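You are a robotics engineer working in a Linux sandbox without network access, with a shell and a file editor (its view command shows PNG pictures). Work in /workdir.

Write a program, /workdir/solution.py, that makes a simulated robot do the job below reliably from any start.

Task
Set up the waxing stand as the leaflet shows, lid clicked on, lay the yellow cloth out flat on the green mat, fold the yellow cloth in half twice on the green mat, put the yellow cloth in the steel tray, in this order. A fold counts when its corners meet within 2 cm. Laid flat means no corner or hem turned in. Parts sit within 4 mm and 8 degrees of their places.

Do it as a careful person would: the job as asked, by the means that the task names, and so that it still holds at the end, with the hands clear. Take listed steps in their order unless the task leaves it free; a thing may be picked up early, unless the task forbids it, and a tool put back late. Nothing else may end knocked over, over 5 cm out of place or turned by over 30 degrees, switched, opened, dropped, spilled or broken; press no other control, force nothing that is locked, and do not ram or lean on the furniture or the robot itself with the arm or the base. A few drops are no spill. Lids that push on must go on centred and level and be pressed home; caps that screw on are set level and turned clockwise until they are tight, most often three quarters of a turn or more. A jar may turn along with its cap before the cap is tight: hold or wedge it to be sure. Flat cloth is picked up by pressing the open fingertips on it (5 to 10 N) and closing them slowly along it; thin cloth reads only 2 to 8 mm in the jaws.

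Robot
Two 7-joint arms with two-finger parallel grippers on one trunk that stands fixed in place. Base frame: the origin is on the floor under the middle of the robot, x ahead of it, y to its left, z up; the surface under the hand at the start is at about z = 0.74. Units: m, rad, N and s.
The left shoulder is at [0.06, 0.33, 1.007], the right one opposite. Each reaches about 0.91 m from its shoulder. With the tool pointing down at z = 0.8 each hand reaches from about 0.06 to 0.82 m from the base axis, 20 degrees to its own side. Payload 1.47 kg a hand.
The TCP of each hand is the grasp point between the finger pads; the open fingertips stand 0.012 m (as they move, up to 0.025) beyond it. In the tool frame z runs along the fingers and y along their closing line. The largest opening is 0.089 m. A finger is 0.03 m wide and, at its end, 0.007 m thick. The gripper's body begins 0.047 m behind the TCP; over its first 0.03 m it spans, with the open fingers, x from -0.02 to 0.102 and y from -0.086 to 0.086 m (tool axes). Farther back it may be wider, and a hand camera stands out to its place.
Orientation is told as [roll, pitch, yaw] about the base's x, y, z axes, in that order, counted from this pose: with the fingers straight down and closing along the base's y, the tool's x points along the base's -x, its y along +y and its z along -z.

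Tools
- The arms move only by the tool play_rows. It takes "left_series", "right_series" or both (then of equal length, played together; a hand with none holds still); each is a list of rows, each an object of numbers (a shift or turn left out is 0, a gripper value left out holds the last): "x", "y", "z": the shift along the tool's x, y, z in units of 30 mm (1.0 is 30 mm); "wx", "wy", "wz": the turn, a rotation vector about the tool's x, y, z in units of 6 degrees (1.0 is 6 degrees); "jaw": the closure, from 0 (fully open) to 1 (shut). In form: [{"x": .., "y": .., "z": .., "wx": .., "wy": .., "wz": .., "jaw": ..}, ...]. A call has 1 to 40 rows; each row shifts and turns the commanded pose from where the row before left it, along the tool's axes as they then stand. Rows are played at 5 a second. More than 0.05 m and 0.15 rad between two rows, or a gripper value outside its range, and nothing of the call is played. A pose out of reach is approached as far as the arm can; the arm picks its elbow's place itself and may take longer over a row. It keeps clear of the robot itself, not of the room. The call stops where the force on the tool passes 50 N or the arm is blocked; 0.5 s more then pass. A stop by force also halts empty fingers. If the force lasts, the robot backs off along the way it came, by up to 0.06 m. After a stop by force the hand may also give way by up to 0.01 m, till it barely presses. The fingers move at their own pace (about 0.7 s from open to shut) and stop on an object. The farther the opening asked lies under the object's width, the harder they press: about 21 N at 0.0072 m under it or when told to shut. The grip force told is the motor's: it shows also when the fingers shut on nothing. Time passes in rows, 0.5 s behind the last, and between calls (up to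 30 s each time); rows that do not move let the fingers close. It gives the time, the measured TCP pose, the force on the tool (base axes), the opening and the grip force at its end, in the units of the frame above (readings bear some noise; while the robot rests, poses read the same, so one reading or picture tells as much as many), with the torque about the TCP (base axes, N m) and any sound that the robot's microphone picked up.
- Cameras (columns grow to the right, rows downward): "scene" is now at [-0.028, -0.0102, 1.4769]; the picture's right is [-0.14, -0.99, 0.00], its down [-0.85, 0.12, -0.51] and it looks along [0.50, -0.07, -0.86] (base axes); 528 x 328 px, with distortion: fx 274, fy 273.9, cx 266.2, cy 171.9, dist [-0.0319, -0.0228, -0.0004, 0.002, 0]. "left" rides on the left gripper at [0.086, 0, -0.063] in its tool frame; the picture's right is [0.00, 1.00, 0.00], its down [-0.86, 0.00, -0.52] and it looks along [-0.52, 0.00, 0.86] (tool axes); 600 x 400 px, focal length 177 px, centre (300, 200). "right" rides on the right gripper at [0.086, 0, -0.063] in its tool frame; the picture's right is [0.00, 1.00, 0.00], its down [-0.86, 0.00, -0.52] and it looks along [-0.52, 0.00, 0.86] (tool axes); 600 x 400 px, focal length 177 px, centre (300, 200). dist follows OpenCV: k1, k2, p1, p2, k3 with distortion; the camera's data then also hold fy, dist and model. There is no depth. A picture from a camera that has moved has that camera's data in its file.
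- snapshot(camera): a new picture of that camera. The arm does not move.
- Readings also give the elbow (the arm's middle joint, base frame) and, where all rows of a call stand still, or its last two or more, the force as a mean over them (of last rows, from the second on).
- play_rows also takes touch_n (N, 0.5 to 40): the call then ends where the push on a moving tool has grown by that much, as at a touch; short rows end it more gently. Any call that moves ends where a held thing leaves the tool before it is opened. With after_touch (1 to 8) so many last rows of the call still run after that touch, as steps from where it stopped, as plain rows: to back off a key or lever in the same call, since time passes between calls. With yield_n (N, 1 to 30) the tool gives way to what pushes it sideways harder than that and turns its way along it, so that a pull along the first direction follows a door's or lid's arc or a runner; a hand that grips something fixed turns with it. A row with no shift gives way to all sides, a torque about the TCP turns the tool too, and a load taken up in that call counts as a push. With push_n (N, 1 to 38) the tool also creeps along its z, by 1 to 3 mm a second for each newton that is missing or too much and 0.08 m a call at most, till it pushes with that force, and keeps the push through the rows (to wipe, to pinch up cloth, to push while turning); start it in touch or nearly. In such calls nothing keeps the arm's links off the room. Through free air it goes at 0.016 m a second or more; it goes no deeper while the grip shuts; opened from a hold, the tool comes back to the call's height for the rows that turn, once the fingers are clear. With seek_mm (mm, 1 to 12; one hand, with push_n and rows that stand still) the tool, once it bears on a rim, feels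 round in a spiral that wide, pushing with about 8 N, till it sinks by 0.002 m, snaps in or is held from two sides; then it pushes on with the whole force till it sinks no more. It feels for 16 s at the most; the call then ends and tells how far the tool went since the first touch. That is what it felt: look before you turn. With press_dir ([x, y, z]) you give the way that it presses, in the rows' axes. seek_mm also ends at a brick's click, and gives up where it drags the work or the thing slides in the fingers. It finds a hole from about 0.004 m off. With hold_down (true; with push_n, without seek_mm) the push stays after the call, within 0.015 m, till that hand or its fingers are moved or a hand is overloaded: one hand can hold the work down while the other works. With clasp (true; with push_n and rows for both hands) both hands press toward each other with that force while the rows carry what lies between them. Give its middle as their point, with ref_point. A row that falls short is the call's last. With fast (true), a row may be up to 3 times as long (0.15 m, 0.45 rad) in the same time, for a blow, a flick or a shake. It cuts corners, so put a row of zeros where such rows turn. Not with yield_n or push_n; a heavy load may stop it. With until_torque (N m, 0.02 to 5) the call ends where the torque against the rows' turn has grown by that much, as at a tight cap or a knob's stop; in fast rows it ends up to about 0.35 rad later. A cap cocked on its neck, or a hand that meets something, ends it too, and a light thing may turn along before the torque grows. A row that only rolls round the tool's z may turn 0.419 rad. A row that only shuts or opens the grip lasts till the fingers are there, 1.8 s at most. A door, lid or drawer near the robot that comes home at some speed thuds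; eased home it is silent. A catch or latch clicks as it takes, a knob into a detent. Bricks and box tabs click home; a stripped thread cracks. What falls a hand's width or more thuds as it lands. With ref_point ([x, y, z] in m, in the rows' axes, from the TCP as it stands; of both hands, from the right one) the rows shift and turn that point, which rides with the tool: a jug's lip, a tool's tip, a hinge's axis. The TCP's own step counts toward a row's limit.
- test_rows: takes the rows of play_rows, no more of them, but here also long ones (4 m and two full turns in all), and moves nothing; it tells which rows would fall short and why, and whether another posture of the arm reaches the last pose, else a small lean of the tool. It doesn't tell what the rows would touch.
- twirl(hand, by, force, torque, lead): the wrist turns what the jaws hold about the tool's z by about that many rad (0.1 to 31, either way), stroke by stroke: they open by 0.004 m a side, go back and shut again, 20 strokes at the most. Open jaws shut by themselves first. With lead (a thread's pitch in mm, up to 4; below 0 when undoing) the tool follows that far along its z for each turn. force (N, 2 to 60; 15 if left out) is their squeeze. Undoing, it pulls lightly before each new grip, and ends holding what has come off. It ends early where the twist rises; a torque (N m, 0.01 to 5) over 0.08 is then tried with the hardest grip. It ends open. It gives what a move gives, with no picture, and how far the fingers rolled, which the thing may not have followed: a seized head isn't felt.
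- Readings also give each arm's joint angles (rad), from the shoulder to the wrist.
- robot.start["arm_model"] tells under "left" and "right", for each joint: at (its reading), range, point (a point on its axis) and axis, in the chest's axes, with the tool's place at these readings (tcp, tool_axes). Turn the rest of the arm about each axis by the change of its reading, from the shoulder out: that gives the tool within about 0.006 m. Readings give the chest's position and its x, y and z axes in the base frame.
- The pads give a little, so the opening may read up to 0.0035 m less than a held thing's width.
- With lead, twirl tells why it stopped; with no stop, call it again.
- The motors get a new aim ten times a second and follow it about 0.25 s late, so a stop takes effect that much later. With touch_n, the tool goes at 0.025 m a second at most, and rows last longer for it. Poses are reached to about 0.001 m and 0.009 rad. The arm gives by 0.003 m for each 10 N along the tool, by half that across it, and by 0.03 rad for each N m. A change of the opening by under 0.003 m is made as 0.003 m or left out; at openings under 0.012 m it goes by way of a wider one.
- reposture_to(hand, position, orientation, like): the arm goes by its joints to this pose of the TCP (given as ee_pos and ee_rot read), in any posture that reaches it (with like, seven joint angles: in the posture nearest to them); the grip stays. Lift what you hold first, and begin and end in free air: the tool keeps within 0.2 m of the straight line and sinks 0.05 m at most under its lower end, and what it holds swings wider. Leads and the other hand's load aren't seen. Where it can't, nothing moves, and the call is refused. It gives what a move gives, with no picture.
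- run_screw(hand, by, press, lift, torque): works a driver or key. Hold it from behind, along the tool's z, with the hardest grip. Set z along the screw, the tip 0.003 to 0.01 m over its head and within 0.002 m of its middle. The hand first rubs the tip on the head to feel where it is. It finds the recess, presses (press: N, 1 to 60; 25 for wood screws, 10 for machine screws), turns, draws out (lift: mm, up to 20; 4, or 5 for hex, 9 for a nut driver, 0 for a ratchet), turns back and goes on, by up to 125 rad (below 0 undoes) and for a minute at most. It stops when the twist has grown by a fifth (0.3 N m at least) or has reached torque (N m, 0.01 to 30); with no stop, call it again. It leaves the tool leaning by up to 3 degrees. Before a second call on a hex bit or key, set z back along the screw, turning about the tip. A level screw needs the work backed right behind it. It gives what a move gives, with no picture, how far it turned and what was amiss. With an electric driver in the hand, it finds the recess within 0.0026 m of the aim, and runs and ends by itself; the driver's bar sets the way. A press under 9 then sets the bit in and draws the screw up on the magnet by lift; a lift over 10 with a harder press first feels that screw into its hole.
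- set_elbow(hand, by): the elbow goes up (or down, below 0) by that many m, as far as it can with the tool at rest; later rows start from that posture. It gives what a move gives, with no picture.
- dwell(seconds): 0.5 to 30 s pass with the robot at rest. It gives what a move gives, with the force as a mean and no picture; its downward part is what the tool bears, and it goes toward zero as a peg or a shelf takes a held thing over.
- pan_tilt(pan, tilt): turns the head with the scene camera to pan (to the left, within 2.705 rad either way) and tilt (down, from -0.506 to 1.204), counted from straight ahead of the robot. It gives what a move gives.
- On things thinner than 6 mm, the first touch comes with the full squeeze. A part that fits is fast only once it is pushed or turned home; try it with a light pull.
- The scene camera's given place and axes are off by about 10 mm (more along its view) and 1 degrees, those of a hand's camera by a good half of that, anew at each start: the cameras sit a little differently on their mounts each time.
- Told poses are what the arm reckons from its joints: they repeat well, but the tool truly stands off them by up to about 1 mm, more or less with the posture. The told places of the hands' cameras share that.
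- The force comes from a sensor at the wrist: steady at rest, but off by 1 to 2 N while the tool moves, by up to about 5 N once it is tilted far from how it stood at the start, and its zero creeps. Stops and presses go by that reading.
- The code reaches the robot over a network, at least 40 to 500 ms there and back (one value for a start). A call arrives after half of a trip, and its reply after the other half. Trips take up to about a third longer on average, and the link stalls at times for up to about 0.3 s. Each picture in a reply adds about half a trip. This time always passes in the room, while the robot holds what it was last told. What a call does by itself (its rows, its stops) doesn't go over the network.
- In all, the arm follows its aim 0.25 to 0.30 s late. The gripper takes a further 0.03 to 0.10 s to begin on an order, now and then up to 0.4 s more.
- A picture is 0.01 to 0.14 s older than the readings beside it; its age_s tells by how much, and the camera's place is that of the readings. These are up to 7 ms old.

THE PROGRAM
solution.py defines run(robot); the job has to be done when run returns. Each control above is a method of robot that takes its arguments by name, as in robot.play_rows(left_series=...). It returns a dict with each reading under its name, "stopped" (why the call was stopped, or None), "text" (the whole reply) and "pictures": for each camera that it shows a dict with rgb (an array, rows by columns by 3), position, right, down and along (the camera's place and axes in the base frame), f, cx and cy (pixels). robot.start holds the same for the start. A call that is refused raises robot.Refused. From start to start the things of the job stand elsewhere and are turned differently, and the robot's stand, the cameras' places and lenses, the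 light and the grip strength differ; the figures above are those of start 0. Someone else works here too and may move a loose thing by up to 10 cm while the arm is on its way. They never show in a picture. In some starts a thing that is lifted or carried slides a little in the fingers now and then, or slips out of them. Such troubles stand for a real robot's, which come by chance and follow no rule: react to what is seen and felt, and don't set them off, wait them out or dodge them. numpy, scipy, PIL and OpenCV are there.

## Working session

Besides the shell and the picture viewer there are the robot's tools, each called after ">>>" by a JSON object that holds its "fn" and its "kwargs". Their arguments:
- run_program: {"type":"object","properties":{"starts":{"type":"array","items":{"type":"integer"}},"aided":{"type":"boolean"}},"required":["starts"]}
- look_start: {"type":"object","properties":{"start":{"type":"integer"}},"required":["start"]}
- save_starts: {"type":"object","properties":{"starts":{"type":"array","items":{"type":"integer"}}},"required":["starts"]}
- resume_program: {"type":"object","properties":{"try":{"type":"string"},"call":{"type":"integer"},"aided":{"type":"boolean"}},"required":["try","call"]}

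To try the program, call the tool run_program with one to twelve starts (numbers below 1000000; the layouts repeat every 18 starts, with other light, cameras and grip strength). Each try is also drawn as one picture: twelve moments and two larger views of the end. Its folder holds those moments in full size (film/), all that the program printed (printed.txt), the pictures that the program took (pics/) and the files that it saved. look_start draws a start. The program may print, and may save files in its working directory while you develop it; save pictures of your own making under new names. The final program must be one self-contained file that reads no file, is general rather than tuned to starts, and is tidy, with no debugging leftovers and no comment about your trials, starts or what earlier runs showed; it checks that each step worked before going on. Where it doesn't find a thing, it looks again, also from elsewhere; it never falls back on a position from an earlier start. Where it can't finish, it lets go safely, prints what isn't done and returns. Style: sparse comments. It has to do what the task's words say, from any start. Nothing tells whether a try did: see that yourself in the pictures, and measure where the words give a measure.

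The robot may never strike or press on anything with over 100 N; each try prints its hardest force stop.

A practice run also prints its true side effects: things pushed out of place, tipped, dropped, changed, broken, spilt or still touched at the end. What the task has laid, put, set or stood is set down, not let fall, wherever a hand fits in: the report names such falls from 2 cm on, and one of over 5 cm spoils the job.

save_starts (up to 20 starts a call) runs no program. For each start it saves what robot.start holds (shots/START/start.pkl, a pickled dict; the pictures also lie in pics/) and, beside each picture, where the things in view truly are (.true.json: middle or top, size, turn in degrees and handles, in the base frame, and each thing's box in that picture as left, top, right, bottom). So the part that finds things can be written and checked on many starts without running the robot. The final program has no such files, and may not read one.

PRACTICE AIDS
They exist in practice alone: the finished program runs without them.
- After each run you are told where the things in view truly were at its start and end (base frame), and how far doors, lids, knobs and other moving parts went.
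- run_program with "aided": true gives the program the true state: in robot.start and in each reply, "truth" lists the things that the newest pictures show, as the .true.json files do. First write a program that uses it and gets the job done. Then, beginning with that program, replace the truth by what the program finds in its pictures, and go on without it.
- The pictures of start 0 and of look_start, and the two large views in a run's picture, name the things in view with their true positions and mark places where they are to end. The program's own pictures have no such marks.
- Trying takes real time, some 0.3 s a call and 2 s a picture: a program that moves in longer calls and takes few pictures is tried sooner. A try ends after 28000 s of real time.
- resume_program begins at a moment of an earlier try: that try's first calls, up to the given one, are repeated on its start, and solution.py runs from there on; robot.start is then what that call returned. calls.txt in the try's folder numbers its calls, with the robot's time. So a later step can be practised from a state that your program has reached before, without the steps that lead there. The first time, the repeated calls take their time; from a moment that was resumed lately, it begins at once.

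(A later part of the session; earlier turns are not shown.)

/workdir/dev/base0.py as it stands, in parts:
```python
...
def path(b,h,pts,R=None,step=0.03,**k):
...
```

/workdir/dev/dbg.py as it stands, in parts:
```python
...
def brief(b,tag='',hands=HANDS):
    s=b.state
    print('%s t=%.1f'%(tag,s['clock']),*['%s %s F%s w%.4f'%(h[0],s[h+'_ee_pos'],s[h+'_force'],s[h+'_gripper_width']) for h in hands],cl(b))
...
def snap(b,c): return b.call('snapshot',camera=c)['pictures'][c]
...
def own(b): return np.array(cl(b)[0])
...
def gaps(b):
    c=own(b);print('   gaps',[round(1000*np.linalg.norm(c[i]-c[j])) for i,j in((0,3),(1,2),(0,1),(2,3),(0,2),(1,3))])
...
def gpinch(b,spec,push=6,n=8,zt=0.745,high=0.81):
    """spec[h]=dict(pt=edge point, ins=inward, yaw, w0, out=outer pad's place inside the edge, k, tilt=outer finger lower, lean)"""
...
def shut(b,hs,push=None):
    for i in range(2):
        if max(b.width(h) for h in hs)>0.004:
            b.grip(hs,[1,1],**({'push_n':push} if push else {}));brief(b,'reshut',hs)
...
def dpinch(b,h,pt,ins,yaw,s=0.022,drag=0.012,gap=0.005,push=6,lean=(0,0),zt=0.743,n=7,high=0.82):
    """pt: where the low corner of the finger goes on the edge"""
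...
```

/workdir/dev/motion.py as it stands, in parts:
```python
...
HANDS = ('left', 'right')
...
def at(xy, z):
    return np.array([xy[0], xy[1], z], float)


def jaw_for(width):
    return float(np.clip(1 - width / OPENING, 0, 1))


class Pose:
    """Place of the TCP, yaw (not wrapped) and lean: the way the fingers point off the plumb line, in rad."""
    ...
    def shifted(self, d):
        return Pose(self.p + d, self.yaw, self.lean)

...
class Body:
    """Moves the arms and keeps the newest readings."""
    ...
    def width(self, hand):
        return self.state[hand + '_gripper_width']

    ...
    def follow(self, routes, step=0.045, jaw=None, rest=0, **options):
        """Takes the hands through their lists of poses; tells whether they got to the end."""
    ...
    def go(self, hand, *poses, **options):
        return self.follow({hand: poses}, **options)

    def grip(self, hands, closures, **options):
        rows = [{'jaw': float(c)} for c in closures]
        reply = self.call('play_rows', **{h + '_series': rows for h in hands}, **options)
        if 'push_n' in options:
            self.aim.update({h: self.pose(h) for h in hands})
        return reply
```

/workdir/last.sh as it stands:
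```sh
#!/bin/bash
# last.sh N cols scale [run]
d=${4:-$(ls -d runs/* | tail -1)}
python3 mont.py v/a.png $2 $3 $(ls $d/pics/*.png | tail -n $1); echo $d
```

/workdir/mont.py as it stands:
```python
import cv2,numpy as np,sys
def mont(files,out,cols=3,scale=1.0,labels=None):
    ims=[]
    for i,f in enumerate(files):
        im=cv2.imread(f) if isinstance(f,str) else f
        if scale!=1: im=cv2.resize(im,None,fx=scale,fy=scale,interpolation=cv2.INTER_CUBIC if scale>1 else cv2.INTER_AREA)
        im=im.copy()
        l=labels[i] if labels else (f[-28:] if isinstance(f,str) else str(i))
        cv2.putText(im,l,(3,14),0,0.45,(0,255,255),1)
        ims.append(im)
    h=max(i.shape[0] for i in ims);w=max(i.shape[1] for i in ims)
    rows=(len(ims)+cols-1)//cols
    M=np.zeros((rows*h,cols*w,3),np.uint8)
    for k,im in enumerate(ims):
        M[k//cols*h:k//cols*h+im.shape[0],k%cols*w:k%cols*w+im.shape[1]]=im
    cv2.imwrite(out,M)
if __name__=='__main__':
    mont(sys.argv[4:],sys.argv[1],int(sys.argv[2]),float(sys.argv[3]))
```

>>> {"fn": "run_program", "kwargs": {"starts": [0], "aided": true}}

```text
start 0: the program ran to its end; ended at 23 s after 13 calls; force stops 0; side effects: none; picture: runs/026_start0/film.png
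truly, at the start (base frame, m): wax pot middle [0.537, 0.386, 0.769], turned -16.0 degrees; felt dauber middle [0.383, 0.382, 0.777], turned -5.0 degrees; billet rest middle [0.43, 0.245, 0.767], turned 23.0 degrees; billet rest middle [0.6, 0.287, 0.767], turned -104.0 degrees; sample billet middle [0.55, 0.465, 0.752], turned 175.0 degrees; pot lid middle [0.51, 0.237, 0.748], turned -161.0 degrees; yellow cloth middle [0.429, -0.445, 0.763], its own corners [[0.423, -0.402, 0.745], [0.339, -0.497, 0.774], [0.42, -0.467, 0.774], [0.565, -0.412, 0.741]], 28% lying open; green mat top [0.435, -0.055, 0.743], turned -90.0 degrees; wax tray top [0.403, -0.431, 0.744], turned -117.0 degrees; steel tray middle [0.403, -0.431, 0.752], turned -117.0 degrees; leaflet middle [0.789, 0.153, 0.873], turned -90.0 degrees
truly, at the end (base frame, m): wax pot middle [0.537, 0.386, 0.769], turned -16.0 degrees; felt dauber middle [0.383, 0.382, 0.777], turned -5.0 degrees; billet rest middle [0.43, 0.245, 0.767], turned 23.0 degrees; billet rest middle [0.6, 0.287, 0.767], turned -104.0 degrees; sample billet middle [0.55, 0.465, 0.752], turned 175.0 degrees; pot lid middle [0.51, 0.237, 0.748], turned -161.0 degrees; yellow cloth middle [0.429, -0.445, 0.763], its own corners [[0.423, -0.402, 0.745], [0.339, -0.497, 0.774], [0.42, -0.467, 0.774], [0.565, -0.412, 0.741]], 28% lying open; green mat top [0.435, -0.055, 0.743], turned -90.0 degrees; wax tray top [0.403, -0.431, 0.744], turned -117.0 degrees; leaflet middle [0.789, 0.153, 0.873], turned -90.0 degrees; steel tray middle [0.403, -0.431, 0.752], turned -117.0 degrees
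 t=10.2 l [0.4794, 0.1307, 0.9196] F[0.1, 0.0, -0.2] w0.0888 r [0.4805, -0.0994, 1.0199] F[0.3, -0.4, -0.3] w0.0888 ([[0.423, -0.402, 0.745], [0.339, -0.497, 0.774], [0.42, -0.467, 0.774], [0.565, -0.412, 0.741]], 0.28, 0.8)
 t=11.8 l [0.4794, 0.1307, 0.9196] F[0.2, 0.1, -0.3] w0.0888 r [0.4804, -0.0998, 1.0199] F[0.6, -0.2, -0.2] w0.0888 ([[0.423, -0.402, 0.745], [0.339, -0.497, 0.774], [0.42, -0.467, 0.774], [0.565, -0.412, 0.741]], 0.28, 0.8)
 t=14.3 l [0.4794, 0.1307, 0.9196] F[0.1, 0.1, -0.2] w0.0000 r [0.4804, -0.0998, 1.0199] F[0.5, -0.3, -0.3] w0.0888 ([[0.423, -0.402, 0.745], [0.339, -0.497, 0.774], [0.42, -0.467, 0.774], [0.565, -0.412, 0.741]], 0.28, 0.8)
 t=18.3 l [0.4797, 0.1304, 0.9195] F[0.2, 0.2, -0.3] w0.0000 r [0.4804, -0.0997, 1.0199] F[0.5, -0.4, -0.3] w0.0888 ([[0.423, -0.402, 0.745], [0.339, -0.497, 0.774], [0.42, -0.467, 0.774], [0.565, -0.412, 0.741]], 0.28, 0.8)
 t=20.6 l [0.4797, 0.1304, 0.9195] F[0.3, 0.1, -0.1] w0.0491 r [0.4804, -0.0997, 1.0199] F[0.5, -0.3, -0.3] w0.0888 ([[0.423, -0.402, 0.745], [0.339, -0.497, 0.774], [0.42, -0.467, 0.774], [0.565, -0.412, 0.741]], 0.28, 0.8)
 t=22.8 l [0.4797, 0.1304, 0.9195] F[0.2, 0.2, 0.0] w0.0888 r [0.4804, -0.0998, 1.0199] F[0.5, -0.3, -0.3] w0.0888 ([[0.423, -0.402, 0.745], [0.339, -0.497, 0.774], [0.42, -0.467, 0.774], [0.565, -0.412, 0.741]], 0.28, 0.8)
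```

```bash
cd /workdir; ./last.sh 5 3 1
```

```text
runs/026_start0
```

View /workdir/v/a.png

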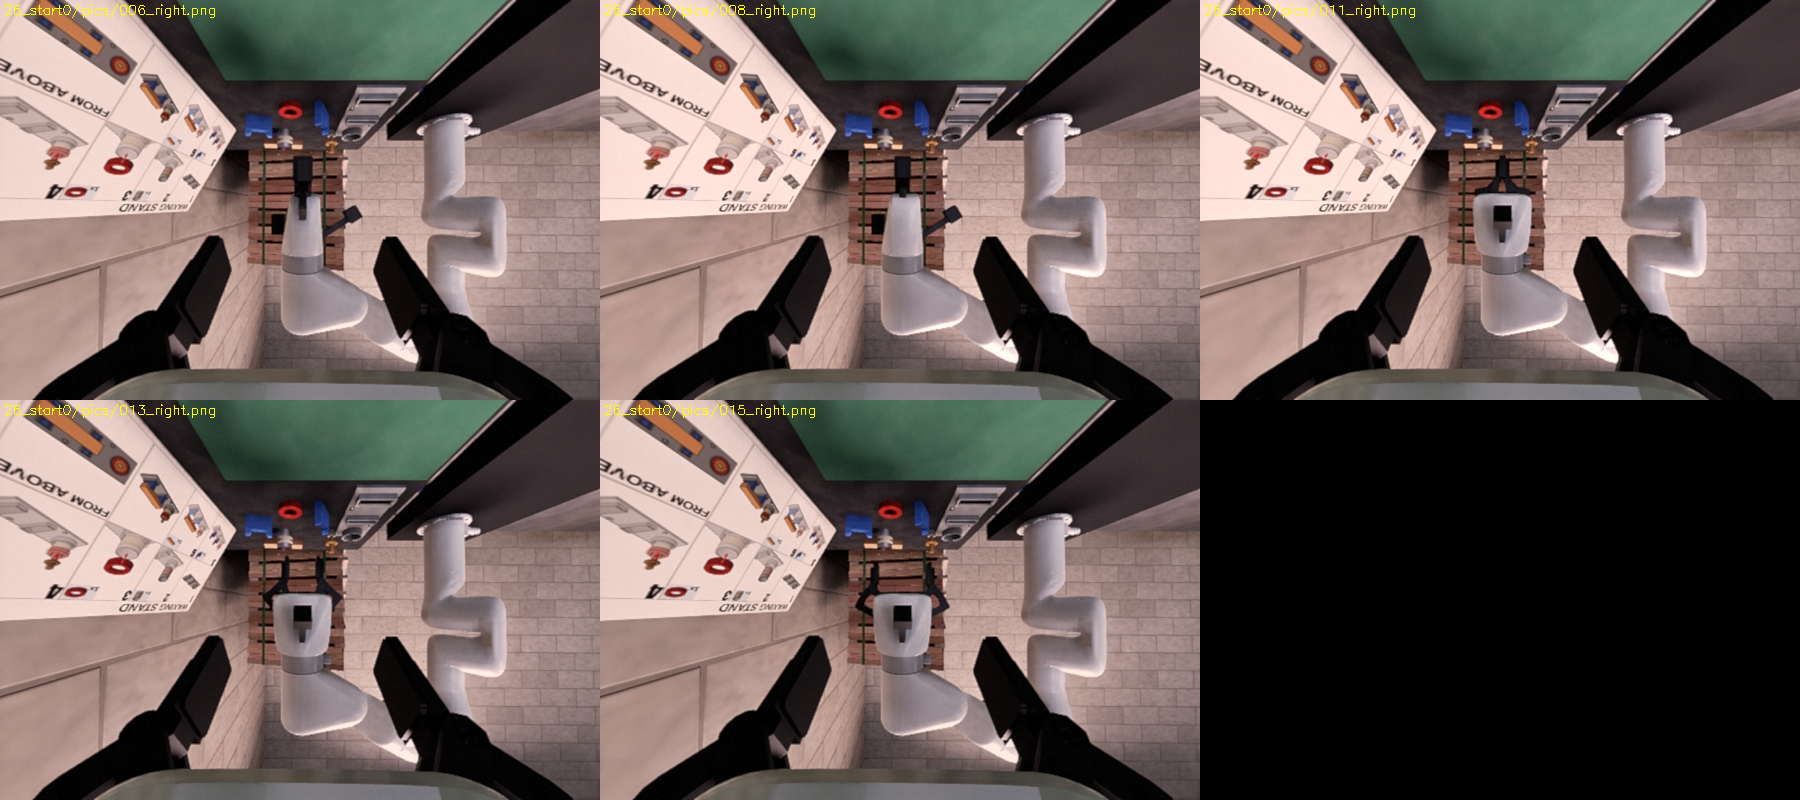

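```bash
cd /workdir; cat > dev/cam.py <<'EOF'
import json,cv2,numpy as np
def load(f):
    d=json.load(open(f[:-4]+'.json'));d['rgb']=cv2.imread(f)[...,::-1].copy();return d
def proj(d,P):
    P=np.asarray(P,float)-d['position'];z=P@np.array(d['along'])
    return np.stack([d['cx']+d['f']*(P@np.array(d['right']))/z,d['cy']+d['f']*(P@np.array(d['down']))/z],-1)
EOF
python3 - <<'EOF'
import sys;sys.path.insert(0,'dev')
from cam import *
from mont import mont
out=[]
for n in ('008','011','013','015'):
    d=load(f'runs/026_start0/pics/{n}_right.png')
    xs=np.arange(-0.13,0.13,0.0006);zs=np.arange(0.33,-0.04,-0.0006)
    X,Z=np.meshgrid(xs,zs)
    uv=proj(d,np.stack([0.48+X,0.13+0*X,0.92+Z],-1)).astype('float32')
    im=cv2.remap(d['rgb'][...,::-1],uv[...,0],uv[...,1],cv2.INTER_CUBIC);im=(255*(im/255.)**0.6).astype('uint8')
    for x in np.arange(-0.1,0.11,0.05): cv2.line(im,(int((x+0.13)/0.0006),0),(int((x+0.13)/0.0006),1000),(0,255,0),1)
    for z in np.arange(0,0.33,0.05): cv2.line(im,(0,int((0.33-z)/0.0006)),(1000,int((0.33-z)/0.0006)),(0,255,0),1)
    out.append(im)
mont(out,'v/a.png',4,1)
EOF
```

```text
(no output)
```

View /workdir/v/a.png

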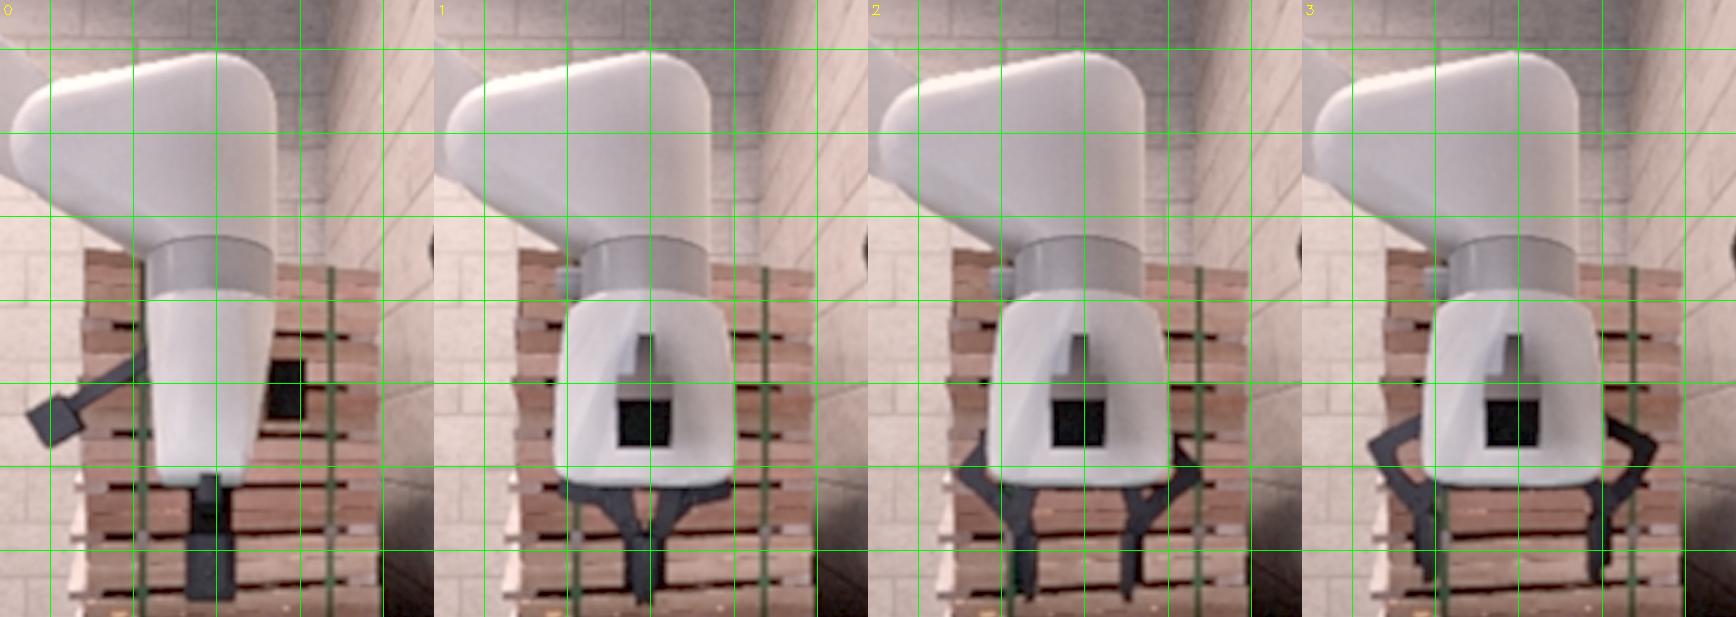

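```bash
cd /workdir; cat dev/motion.py dev/dbg.py > solution.py; cat >> solution.py <<'EOF'
def run(robot):
    b=Body(robot);t=time.time()
    c=own(b)[:,:2]
    N=c.mean(0)+[0,0];F=np.array([0.432,-0.047])
    ex,ey=np.array([1.,0]),np.array([0,1.])
    b.follow({'left':[Pose([0.3,0.0,0.88],1.571,[0,-0.3])],'right':[Pose([0.5,-0.25,0.9],-3.14)]})
    dpinch(b,'left',N,ex,1.571,lean=[0,-0.3]);snap(b,'left')
    A=b.aim['left'];b.go('left',Pose(A.p+[0,0.004,0.003],A.yaw,[0.1,-0.5]))
    b.go('right',Pose([0.45,-0.07,0.86],-3.14))
    gpinch(b,{'right':dict(pt=F-0.012*ex,ins=ey,yaw=-3.14,w0=0.05,out=-0.025,k=0.5)},push=6,zt=0.743);shut(b,['right'],6);snap(b,'right')
    if min(b.width(h) for h in HANDS)<0.001: return
    A={h:b.aim[h] for h in HANDS};A['right'].lean=np.array([0,0.15]);A['left'].p[0]-=0.005;A['right'].p[0]+=0.003
    H=0.935
    def to(dy,z): return {h:[Pose([A[h].p[0],A[h].p[1]+dy,z],A[h].yaw,A[h].lean)] for h in HANDS}
    b.follow(to(0,0.81),step=0.02);snap(b,'left')
    b.follow(to(0,H),step=0.02);brief(b);gaps(b);snap(b,'scene')
    b.follow(to(-0.10,H),step=0.02,rest=3);brief(b);gaps(b);snap(b,'left')
    b.follow(to(-0.07,H-0.035),step=0.02)
    b.follow(to(0.085,0.779),step=0.02);brief(b);gaps(b);snap(b,'left')
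    b.grip(HANDS,[jaw_for(0.02)]);brief(b)
    o={'left':-ex,'right':ey}
    b.follow({h:[b.aim[h].shifted(at(0.035*o[h],0)),b.aim[h].shifted(at(0.035*o[h],0.05))] for h in HANDS},step=0.012);brief(b);gaps(b)
    b.follow({'left':[Pose([0.3,0.05,0.9],1.0,[0,-0.3])],'right':[Pose([0.5,-0.3,0.98],-2.5)]})
    b.follow({'left':[Pose([0.36,-0.03,0.88],0.1)],'right':[Pose([0.42,-0.35,0.98],-0.3)]})
    snap(b,'left')
    print(time.time()-t)
EOF
```

```text
(no output)
```

>>> {"fn": "resume_program", "kwargs": {"try": "runs/024_start0", "call": 111, "aided": true}}

```text
start 0: the program ran to its end; ended at 228 s after 28 calls; force stops 0; side effects: none; picture: runs/027_start0/film.png
truly, at the start (base frame, m): wax pot middle [0.537, 0.386, 0.769], turned -16.0 degrees; felt dauber middle [0.383, 0.382, 0.777], turned -5.0 degrees; billet rest middle [0.43, 0.245, 0.767], turned 23.0 degrees; billet rest middle [0.6, 0.287, 0.767], turned -104.0 degrees; sample billet middle [0.55, 0.465, 0.752], turned 175.0 degrees; pot lid middle [0.51, 0.237, 0.748], turned -161.0 degrees; yellow cloth middle [0.429, -0.445, 0.763], its own corners [[0.423, -0.402, 0.745], [0.339, -0.497, 0.774], [0.42, -0.467, 0.774], [0.565, -0.412, 0.741]], 28% lying open; green mat top [0.435, -0.055, 0.743], turned -90.0 degrees; wax tray top [0.403, -0.431, 0.744], turned -117.0 degrees; steel tray middle [0.403, -0.431, 0.752], turned -117.0 degrees; leaflet middle [0.789, 0.153, 0.873], turned -90.0 degrees
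truly, at the end (base frame, m): wax pot middle [0.537, 0.386, 0.769], turned -16.0 degrees; felt dauber middle [0.383, 0.382, 0.777], turned -5.0 degrees; billet rest middle [0.43, 0.245, 0.767], turned 23.0 degrees; billet rest middle [0.6, 0.287, 0.767], turned -104.0 degrees; sample billet middle [0.55, 0.465, 0.752], turned 175.0 degrees; pot lid middle [0.51, 0.237, 0.748], turned -161.0 degrees; yellow cloth middle [0.352, -0.015, 0.75], its own corners [[0.3, -0.107, 0.759], [0.298, -0.053, 0.745], [0.277, -0.082, 0.744], [0.292, -0.103, 0.743]], 25% lying open; green mat top [0.435, -0.055, 0.743], turned -90.0 degrees; wax tray top [0.397, -0.435, 0.744], turned -118.0 degrees; steel tray middle [0.397, -0.435, 0.752], turned -118.0 degrees
pinched t=187.6 l [0.3153, -0.053, 0.7724] F[-3.9, 0.3, 5.5] w0.0061 ([[0.277, -0.187, 0.763], [0.292, 0.085, 0.745], [0.276, 0.107, 0.744], [0.289, -0.177, 0.744]], 0.44, 0.767)
reshut t=188.6 l [0.3153, -0.053, 0.7724] F[-3.8, 0.3, 5.7] w0.0061 ([[0.277, -0.187, 0.763], [0.292, 0.085, 0.745], [0.276, 0.107, 0.744], [0.289, -0.177, 0.744]], 0.44, 0.767)
pressed t=195.6 r [0.4193, -0.0455, 0.767] F[-1.6, -1.7, 5.5] w0.0504 ([[0.276, -0.178, 0.76], [0.292, 0.081, 0.745], [0.275, 0.102, 0.744], [0.289, -0.176, 0.743]], 0.43, 0.768)
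pinched t=204.1 r [0.4208, -0.0445, 0.7692] F[0.2, -0.6, 6.1] w0.0088 ([[0.285, -0.18, 0.759], [0.303, 0.079, 0.746], [0.278, 0.102, 0.744], [0.289, -0.176, 0.743]], 0.39, 0.779)
reshut t=205.2 r [0.4208, -0.0445, 0.7692] F[0.2, -0.7, 6.1] w0.0088 ([[0.285, -0.18, 0.759], [0.303, 0.079, 0.746], [0.278, 0.102, 0.744], [0.289, -0.176, 0.743]], 0.39, 0.779)
reshut t=206.2 r [0.4208, -0.0445, 0.7692] F[0.2, -0.6, 6.1] w0.0088 ([[0.285, -0.18, 0.759], [0.303, 0.079, 0.746], [0.278, 0.102, 0.744], [0.289, -0.176, 0.743]], 0.39, 0.779)
 t=210.5 l [0.311, -0.0483, 0.9356] F[1.0, 0.3, 0.4] w0.0027 r [0.4229, -0.0439, 0.9351] F[-0.4, -0.1, -0.6] w0.0021 ([[0.296, -0.137, 0.824], [0.3, -0.006, 0.799], [0.275, -0.002, 0.778], [0.278, -0.082, 0.817]], 0.13, 0.931)
   gaps [58, 33, 133, 89, 144, 81]
 t=212.9 l [0.3103, -0.1494, 0.9351] F[1.3, 0.3, 0.3] w0.0027 r [0.4235, -0.1441, 0.9349] F[-0.9, 0.1, -0.4] w0.0021 ([[0.293, -0.235, 0.823], [0.3, -0.112, 0.798], [0.275, -0.113, 0.776], [0.278, -0.183, 0.816]], 0.13, 0.931)
   gaps [55, 33, 126, 81, 132, 76]
 t=217.1 l [0.3105, 0.0359, 0.7794] F[0.7, 0.1, 0.7] w0.0027 r [0.4228, 0.0406, 0.7796] F[-1.3, -1.4, 3.1] w0.0021 ([[0.307, -0.1, 0.762], [0.299, -0.052, 0.746], [0.278, -0.075, 0.753], [0.292, -0.103, 0.744]], 0.23, 0.776)
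   gaps [24, 32, 51, 33, 39, 52]
 t=218.3 l [0.3102, 0.0359, 0.7792] F[-0.3, 0.2, 0.0] w0.0199 r [0.4224, 0.0406, 0.7787] F[0.3, -0.1, 0.0] w0.0199 ([[0.303, -0.101, 0.76], [0.299, -0.053, 0.745], [0.278, -0.076, 0.749], [0.292, -0.103, 0.743]], 0.24, 0.774)
 t=220.6 l [0.2747, 0.0359, 0.8288] F[0.0, 0.3, 0.3] w0.0199 r [0.422, 0.0752, 0.8292] F[0.3, -0.4, 0.1] w0.0199 ([[0.3, -0.107, 0.759], [0.298, -0.053, 0.745], [0.277, -0.082, 0.744], [0.292, -0.103, 0.743]], 0.25, 0.766)
   gaps [18, 36, 56, 26, 37, 50]
168.19155836105347
```

```bash
cd /workdir; ./last.sh 6 3 1
```

```text
runs/027_start0
```

View /workdir/v/a.png

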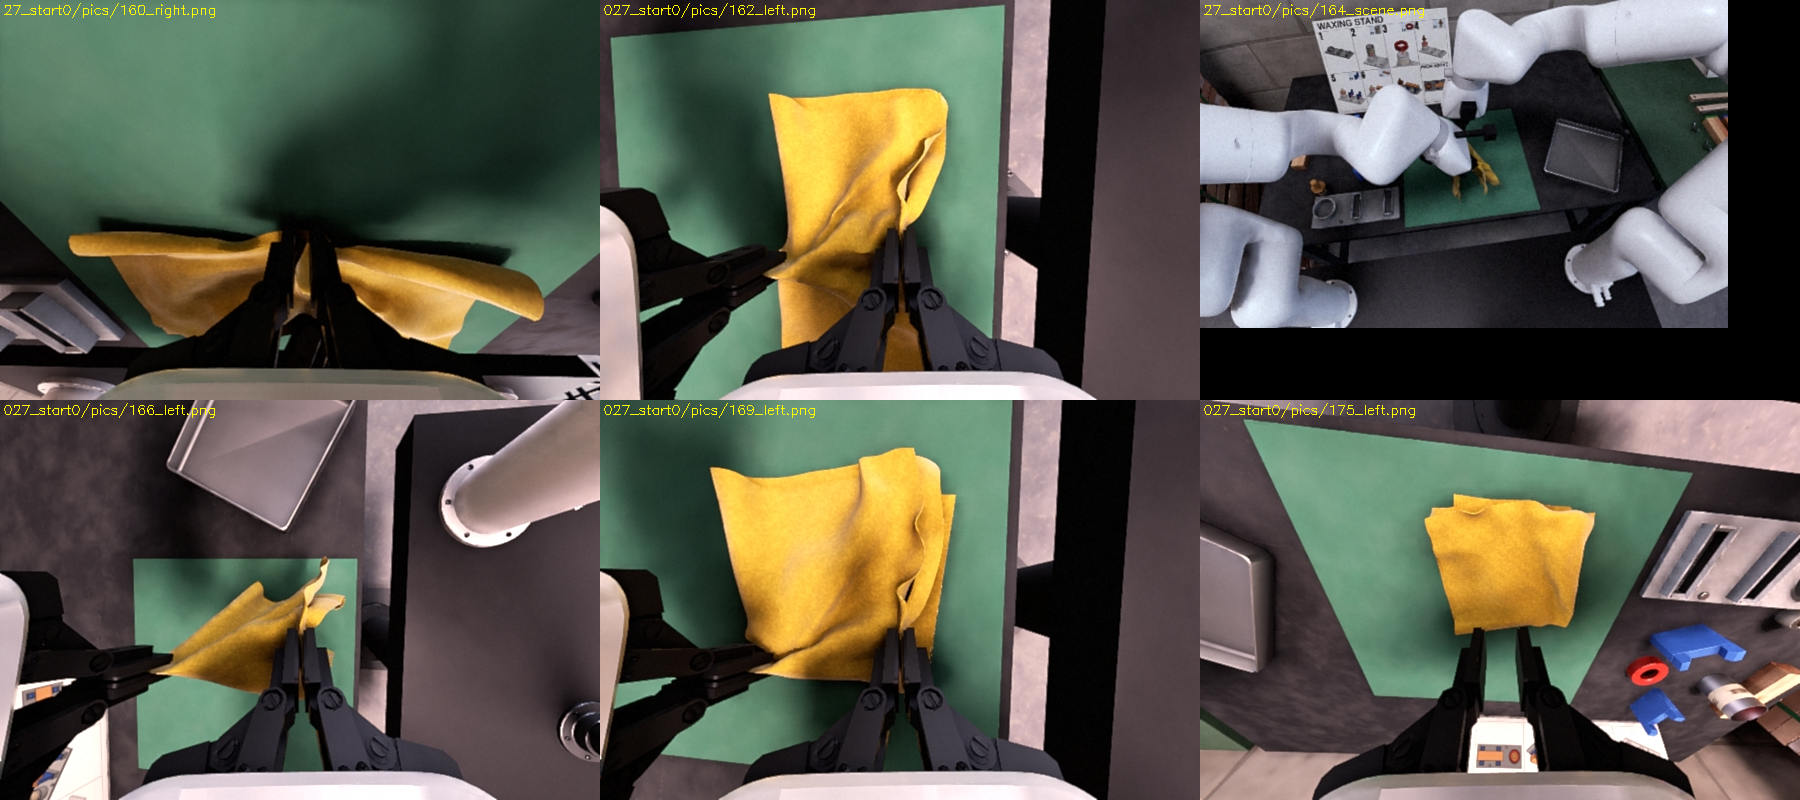

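```bash
cd /workdir; cat > solution.py <<'EOF'
import time
def run(robot):
    t=time.time()
    for i in range(6): robot.snapshot(camera='left')
    print('wall',t%10000,time.time()%10000)
EOF
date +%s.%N | awk '{print $1%10000}'
```

```text
8477.67
```

>>> {"fn": "run_program", "kwargs": {"starts": [0,1,2,3,4,5], "aided": true}}

```text
start 0: the program ran to its end; ended at 1 s after 6 calls; force stops 0; side effects: none; picture: runs/028_start0/film.png
truly, at the start (base frame, m): wax pot middle [0.537, 0.386, 0.769], turned -16.0 degrees; felt dauber middle [0.383, 0.382, 0.777], turned -5.0 degrees; billet rest middle [0.43, 0.245, 0.767], turned 23.0 degrees; billet rest middle [0.6, 0.287, 0.767], turned -104.0 degrees; sample billet middle [0.55, 0.465, 0.752], turned 175.0 degrees; pot lid middle [0.51, 0.237, 0.748], turned -161.0 degrees; yellow cloth middle [0.429, -0.445, 0.763], its own corners [[0.423, -0.402, 0.745], [0.339, -0.497, 0.774], [0.42, -0.467, 0.774], [0.565, -0.412, 0.741]], 28% lying open; green mat top [0.435, -0.055, 0.743], turned -90.0 degrees; wax tray top [0.403, -0.431, 0.744], turned -117.0 degrees; steel tray middle [0.403, -0.431, 0.752], turned -117.0 degrees; leaflet middle [0.789, 0.153, 0.873], turned -90.0 degrees
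truly, at the end (base frame, m): wax pot middle [0.537, 0.386, 0.769], turned -16.0 degrees; felt dauber middle [0.383, 0.382, 0.777], turned -5.0 degrees; billet rest middle [0.43, 0.245, 0.767], turned 23.0 degrees; billet rest middle [0.6, 0.287, 0.767], turned -104.0 degrees; sample billet middle [0.55, 0.465, 0.752], turned 175.0 degrees; pot lid middle [0.51, 0.237, 0.748], turned -161.0 degrees; yellow cloth middle [0.429, -0.445, 0.763], its own corners [[0.423, -0.402, 0.745], [0.339, -0.497, 0.774], [0.42, -0.467, 0.774], [0.565, -0.412, 0.741]], 28% lying open; green mat top [0.435, -0.055, 0.743], turned -90.0 degrees; wax tray top [0.403, -0.431, 0.744], turned -117.0 degrees; steel tray middle [0.403, -0.431, 0.752], turned -117.0 degrees; leaflet middle [0.789, 0.153, 0.873], turned -90.0 degrees
wall 8505.835725545883 8509.082765579224

start 1: the program ran to its end; ended at 5 s after 6 calls; force stops 0; side effects: none; picture: runs/028_start1/film.png
truly, at the start (base frame, m): wax pot middle [0.611, 0.297, 0.769], turned 100.0 degrees; felt dauber middle [0.787, 0.364, 0.777], turned -57.0 degrees; billet rest middle [0.67, 0.366, 0.767], turned 3.0 degrees; billet rest middle [0.548, 0.354, 0.767], turned 21.0 degrees; sample billet middle [0.752, 0.532, 0.752], turned 158.0 degrees; pot lid middle [0.632, 0.469, 0.748], turned 85.0 degrees; yellow cloth middle [0.579, -0.31, 0.763], its own corners [[0.543, -0.287, 0.745], [0.561, -0.412, 0.774], [0.59, -0.331, 0.774], [0.642, -0.185, 0.741]], 28% lying open; green mat top [0.585, 0.045, 0.743], turned -90.0 degrees; steel tray middle [0.551, -0.322, 0.752], turned -67.0 degrees
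truly, at the end (base frame, m): wax pot middle [0.611, 0.297, 0.769], turned 100.0 degrees; felt dauber middle [0.787, 0.364, 0.777], turned -57.0 degrees; billet rest middle [0.67, 0.366, 0.767], turned 3.0 degrees; billet rest middle [0.548, 0.354, 0.767], turned 21.0 degrees; sample billet middle [0.752, 0.532, 0.752], turned 158.0 degrees; pot lid middle [0.632, 0.469, 0.748], turned 85.0 degrees; yellow cloth middle [0.579, -0.31, 0.763], its own corners [[0.543, -0.287, 0.745], [0.561, -0.412, 0.774], [0.59, -0.331, 0.774], [0.642, -0.185, 0.741]], 28% lying open; green mat top [0.585, 0.045, 0.743], turned -90.0 degrees; steel tray middle [0.551, -0.322, 0.752], turned -67.0 degrees
wall 8505.13687300682 8510.90116405487

start 2: the program ran to its end; ended at 1 s after 6 calls; force stops 0; side effects: none; picture: runs/028_start2/film.png
truly, at the start (base frame, m): wax pot middle [0.701, 0.365, 0.769], turned 83.0 degrees; felt dauber middle [0.529, 0.352, 0.777], turned 49.0 degrees; billet rest middle [0.607, 0.37, 0.767], turned 159.0 degrees; billet rest middle [0.496, 0.576, 0.767], turned -34.0 degrees; sample billet middle [0.61, 0.521, 0.752], turned -78.0 degrees; pot lid middle [0.716, 0.48, 0.748], turned 97.0 degrees; yellow cloth middle [0.589, -0.305, 0.763], its own corners [[0.555, -0.279, 0.745], [0.562, -0.406, 0.774], [0.598, -0.327, 0.775], [0.662, -0.186, 0.741]], 28% lying open; green mat top [0.535, 0.045, 0.743], turned -90.0 degrees; steel tray middle [0.56, -0.314, 0.752], turned -72.0 degrees
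truly, at the end (base frame, m): wax pot middle [0.701, 0.365, 0.769], turned 83.0 degrees; felt dauber middle [0.529, 0.352, 0.777], turned 49.0 degrees; billet rest middle [0.607, 0.37, 0.767], turned 159.0 degrees; billet rest middle [0.496, 0.576, 0.767], turned -34.0 degrees; sample billet middle [0.61, 0.521, 0.752], turned -78.0 degrees; pot lid middle [0.716, 0.48, 0.748], turned 97.0 degrees; yellow cloth middle [0.589, -0.305, 0.763], its own corners [[0.555, -0.279, 0.745], [0.562, -0.406, 0.774], [0.598, -0.327, 0.775], [0.662, -0.186, 0.741]], 28% lying open; green mat top [0.535, 0.045, 0.743], turned -90.0 degrees; steel tray middle [0.56, -0.314, 0.752], turned -72.0 degrees
wall 8507.30009317398 8510.456290483475

start 3: the program ran to its end; ended at 2 s after 6 calls; force stops 0; side effects: none; picture: runs/028_start3/film.png
truly, at the start (base frame, m): wax pot middle [0.668, 0.324, 0.769], turned -151.0 degrees; felt dauber middle [0.482, 0.424, 0.777], turned -149.0 degrees; billet rest middle [0.518, 0.512, 0.767], turned -102.0 degrees; billet rest middle [0.57, 0.411, 0.767], turned -175.0 degrees; sample billet middle [0.655, 0.567, 0.752], turned -101.0 degrees; pot lid middle [0.642, 0.42, 0.748], turned -179.0 degrees; yellow cloth middle [0.484, -0.259, 0.763], its own corners [[0.457, -0.226, 0.745], [0.436, -0.351, 0.774], [0.489, -0.282, 0.774], [0.582, -0.158, 0.741]], 28% lying open; green mat top [0.485, 0.095, 0.743], turned -90.0 degrees; wax tray top [0.454, -0.261, 0.744], turned -84.0 degrees; steel tray middle [0.454, -0.261, 0.752], turned -84.0 degrees; leaflet middle [0.832, 0.356, 0.873], turned -86.0 degrees
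truly, at the end (base frame, m): wax pot middle [0.668, 0.324, 0.769], turned -151.0 degrees; felt dauber middle [0.482, 0.424, 0.777], turned -149.0 degrees; billet rest middle [0.518, 0.512, 0.767], turned -102.0 degrees; billet rest middle [0.57, 0.411, 0.767], turned -175.0 degrees; sample billet middle [0.655, 0.567, 0.752], turned -101.0 degrees; pot lid middle [0.642, 0.42, 0.748], turned -179.0 degrees; yellow cloth middle [0.484, -0.259, 0.763], its own corners [[0.457, -0.226, 0.745], [0.436, -0.351, 0.774], [0.489, -0.282, 0.774], [0.582, -0.158, 0.741]], 28% lying open; green mat top [0.485, 0.095, 0.743], turned -90.0 degrees; wax tray top [0.454, -0.261, 0.744], turned -84.0 degrees; steel tray middle [0.454, -0.261, 0.752], turned -84.0 degrees; leaflet middle [0.832, 0.356, 0.873], turned -86.0 degrees
wall 8504.141338586807 8508.306411027908

start 4: the program ran to its end; ended at 1 s after 6 calls; force stops 0; side effects: none; picture: runs/028_start4/film.png
truly, at the start (base frame, m): wax pot middle [0.55, 0.23, 0.769], turned -114.0 degrees; felt dauber middle [0.403, 0.469, 0.777], turned 83.0 degrees; billet rest middle [0.614, 0.436, 0.767], turned 129.0 degrees; billet rest middle [0.428, 0.322, 0.767], turned 110.0 degrees; sample billet middle [0.57, 0.336, 0.752], turned -4.0 degrees; pot lid middle [0.431, 0.243, 0.748], turned -30.0 degrees; yellow cloth middle [0.407, -0.399, 0.763], its own corners [[0.386, -0.362, 0.745], [0.343, -0.481, 0.774], [0.407, -0.423, 0.774], [0.521, -0.317, 0.741]], 28% lying open; green mat top [0.435, -0.055, 0.743], turned -90.0 degrees; steel tray middle [0.377, -0.396, 0.752], turned -95.0 degrees; leaflet middle [0.807, 0.193, 0.873], turned -91.0 degrees
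truly, at the end (base frame, m): wax pot middle [0.55, 0.23, 0.769], turned -114.0 degrees; felt dauber middle [0.403, 0.469, 0.777], turned 83.0 degrees; billet rest middle [0.614, 0.436, 0.767], turned 129.0 degrees; billet rest middle [0.428, 0.322, 0.767], turned 110.0 degrees; sample billet middle [0.57, 0.336, 0.752], turned -4.0 degrees; pot lid middle [0.431, 0.243, 0.748], turned -30.0 degrees; yellow cloth middle [0.407, -0.399, 0.763], its own corners [[0.386, -0.362, 0.745], [0.343, -0.481, 0.774], [0.407, -0.423, 0.774], [0.521, -0.317, 0.741]], 28% lying open; green mat top [0.435, -0.055, 0.743], turned -90.0 degrees; steel tray middle [0.377, -0.396, 0.752], turned -95.0 degrees; leaflet middle [0.807, 0.193, 0.873], turned -91.0 degrees
wall 8503.733938455582 8507.207551002502

start 5: the program ran to its end; ended at 3 s after 6 calls; force stops 0; side effects: none; picture: runs/028_start5/film.png
truly, at the start (base frame, m): wax pot middle [0.645, 0.593, 0.769], turned 171.0 degrees; felt dauber middle [0.558, 0.319, 0.777], turned 96.0 degrees; billet rest middle [0.49, 0.291, 0.767], turned -19.0 degrees; billet rest middle [0.683, 0.303, 0.767], turned 90.0 degrees; sample billet middle [0.665, 0.46, 0.752], turned 140.0 degrees; pot lid middle [0.53, 0.524, 0.748], turned 108.0 degrees; yellow cloth middle [0.611, -0.279, 0.763], its own corners [[0.587, -0.243, 0.745], [0.553, -0.365, 0.774], [0.613, -0.302, 0.774], [0.719, -0.189, 0.741]], 28% lying open; green mat top [0.535, 0.045, 0.743], turned -90.0 degrees; wax tray top [0.581, -0.278, 0.744], turned -90.0 degrees; steel tray middle [0.581, -0.278, 0.752], turned -90.0 degrees
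truly, at the end (base frame, m): wax pot middle [0.645, 0.593, 0.769], turned 171.0 degrees; felt dauber middle [0.558, 0.319, 0.777], turned 96.0 degrees; billet rest middle [0.49, 0.291, 0.767], turned -19.0 degrees; billet rest middle [0.683, 0.303, 0.767], turned 90.0 degrees; sample billet middle [0.665, 0.46, 0.752], turned 140.0 degrees; pot lid middle [0.53, 0.524, 0.748], turned 108.0 degrees; yellow cloth middle [0.611, -0.279, 0.763], its own corners [[0.587, -0.243, 0.745], [0.553, -0.365, 0.774], [0.613, -0.302, 0.774], [0.719, -0.189, 0.741]], 28% lying open; green mat top [0.535, 0.045, 0.743], turned -90.0 degrees; wax tray top [0.581, -0.278, 0.744], turned -90.0 degrees; steel tray middle [0.581, -0.278, 0.752], turned -90.0 degrees
wall 8500.961953878403 8505.649189949036
```

```bash
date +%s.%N | awk '{print $1%10000}'
```

```text
8517.95
```

```bash
cd /workdir; python3 mont.py v/a.png 3 1 $(for n in 021 023 025 028 030 032; do echo runs/003_start0/pics/${n}_left.png; done)
```

```text
(no output)
```

View /workdir/v/a.png

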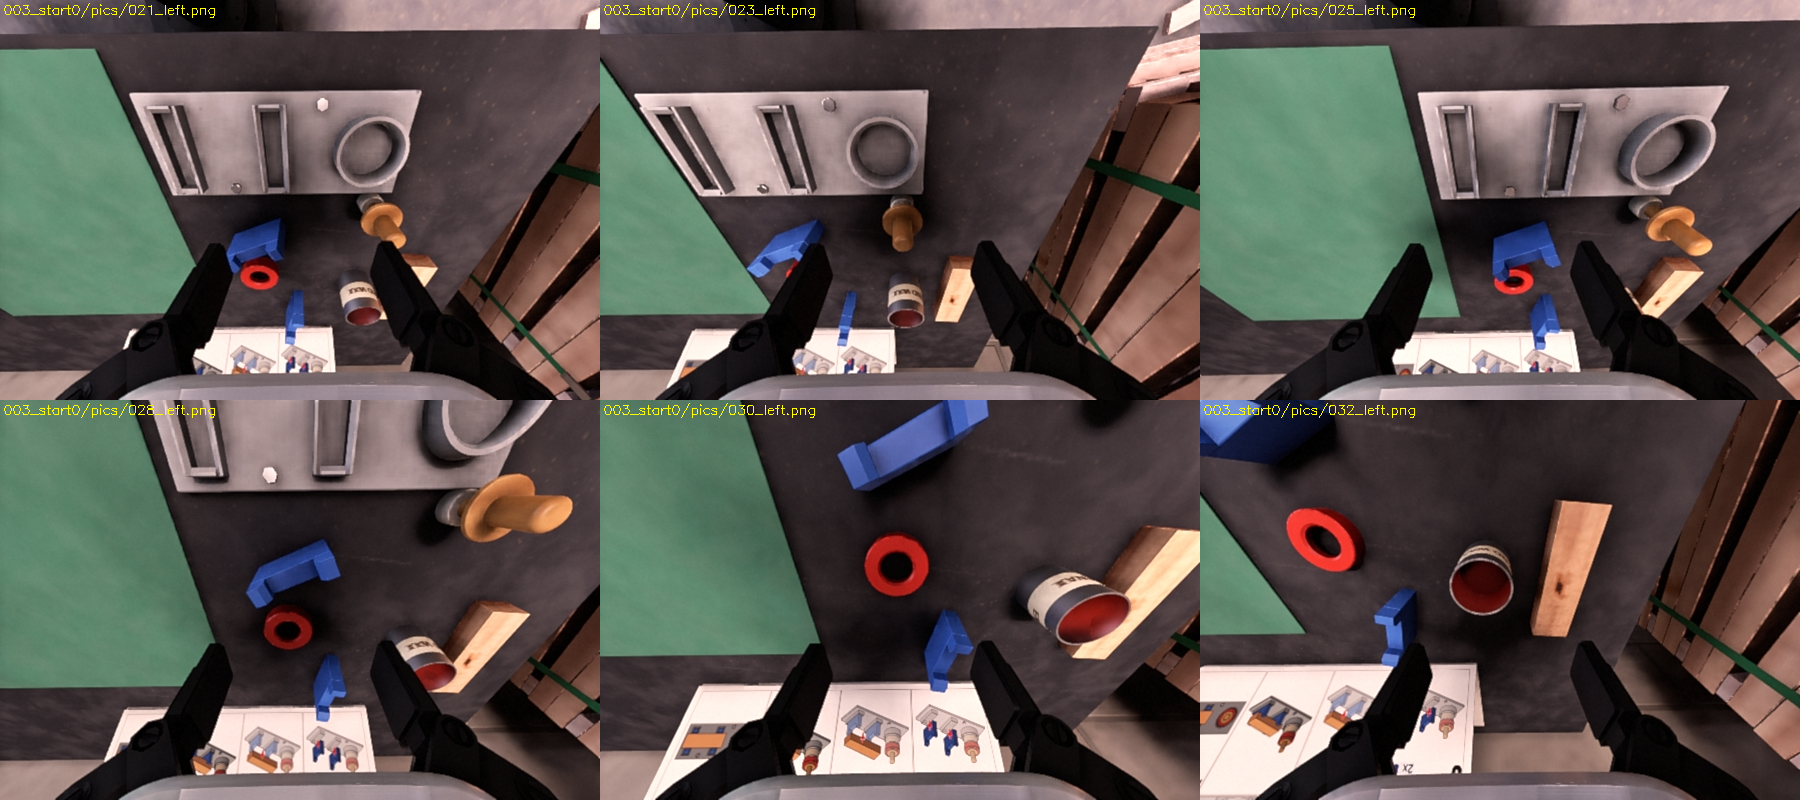

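```bash
cd /workdir; python3 mont.py v/b.png 4 0.9 $(for n in 1 2 3 5 7 9 11 12 13 15 16 17; do echo shots/$n/pics/000_scene.png; done)
```

```text
(no output)
```

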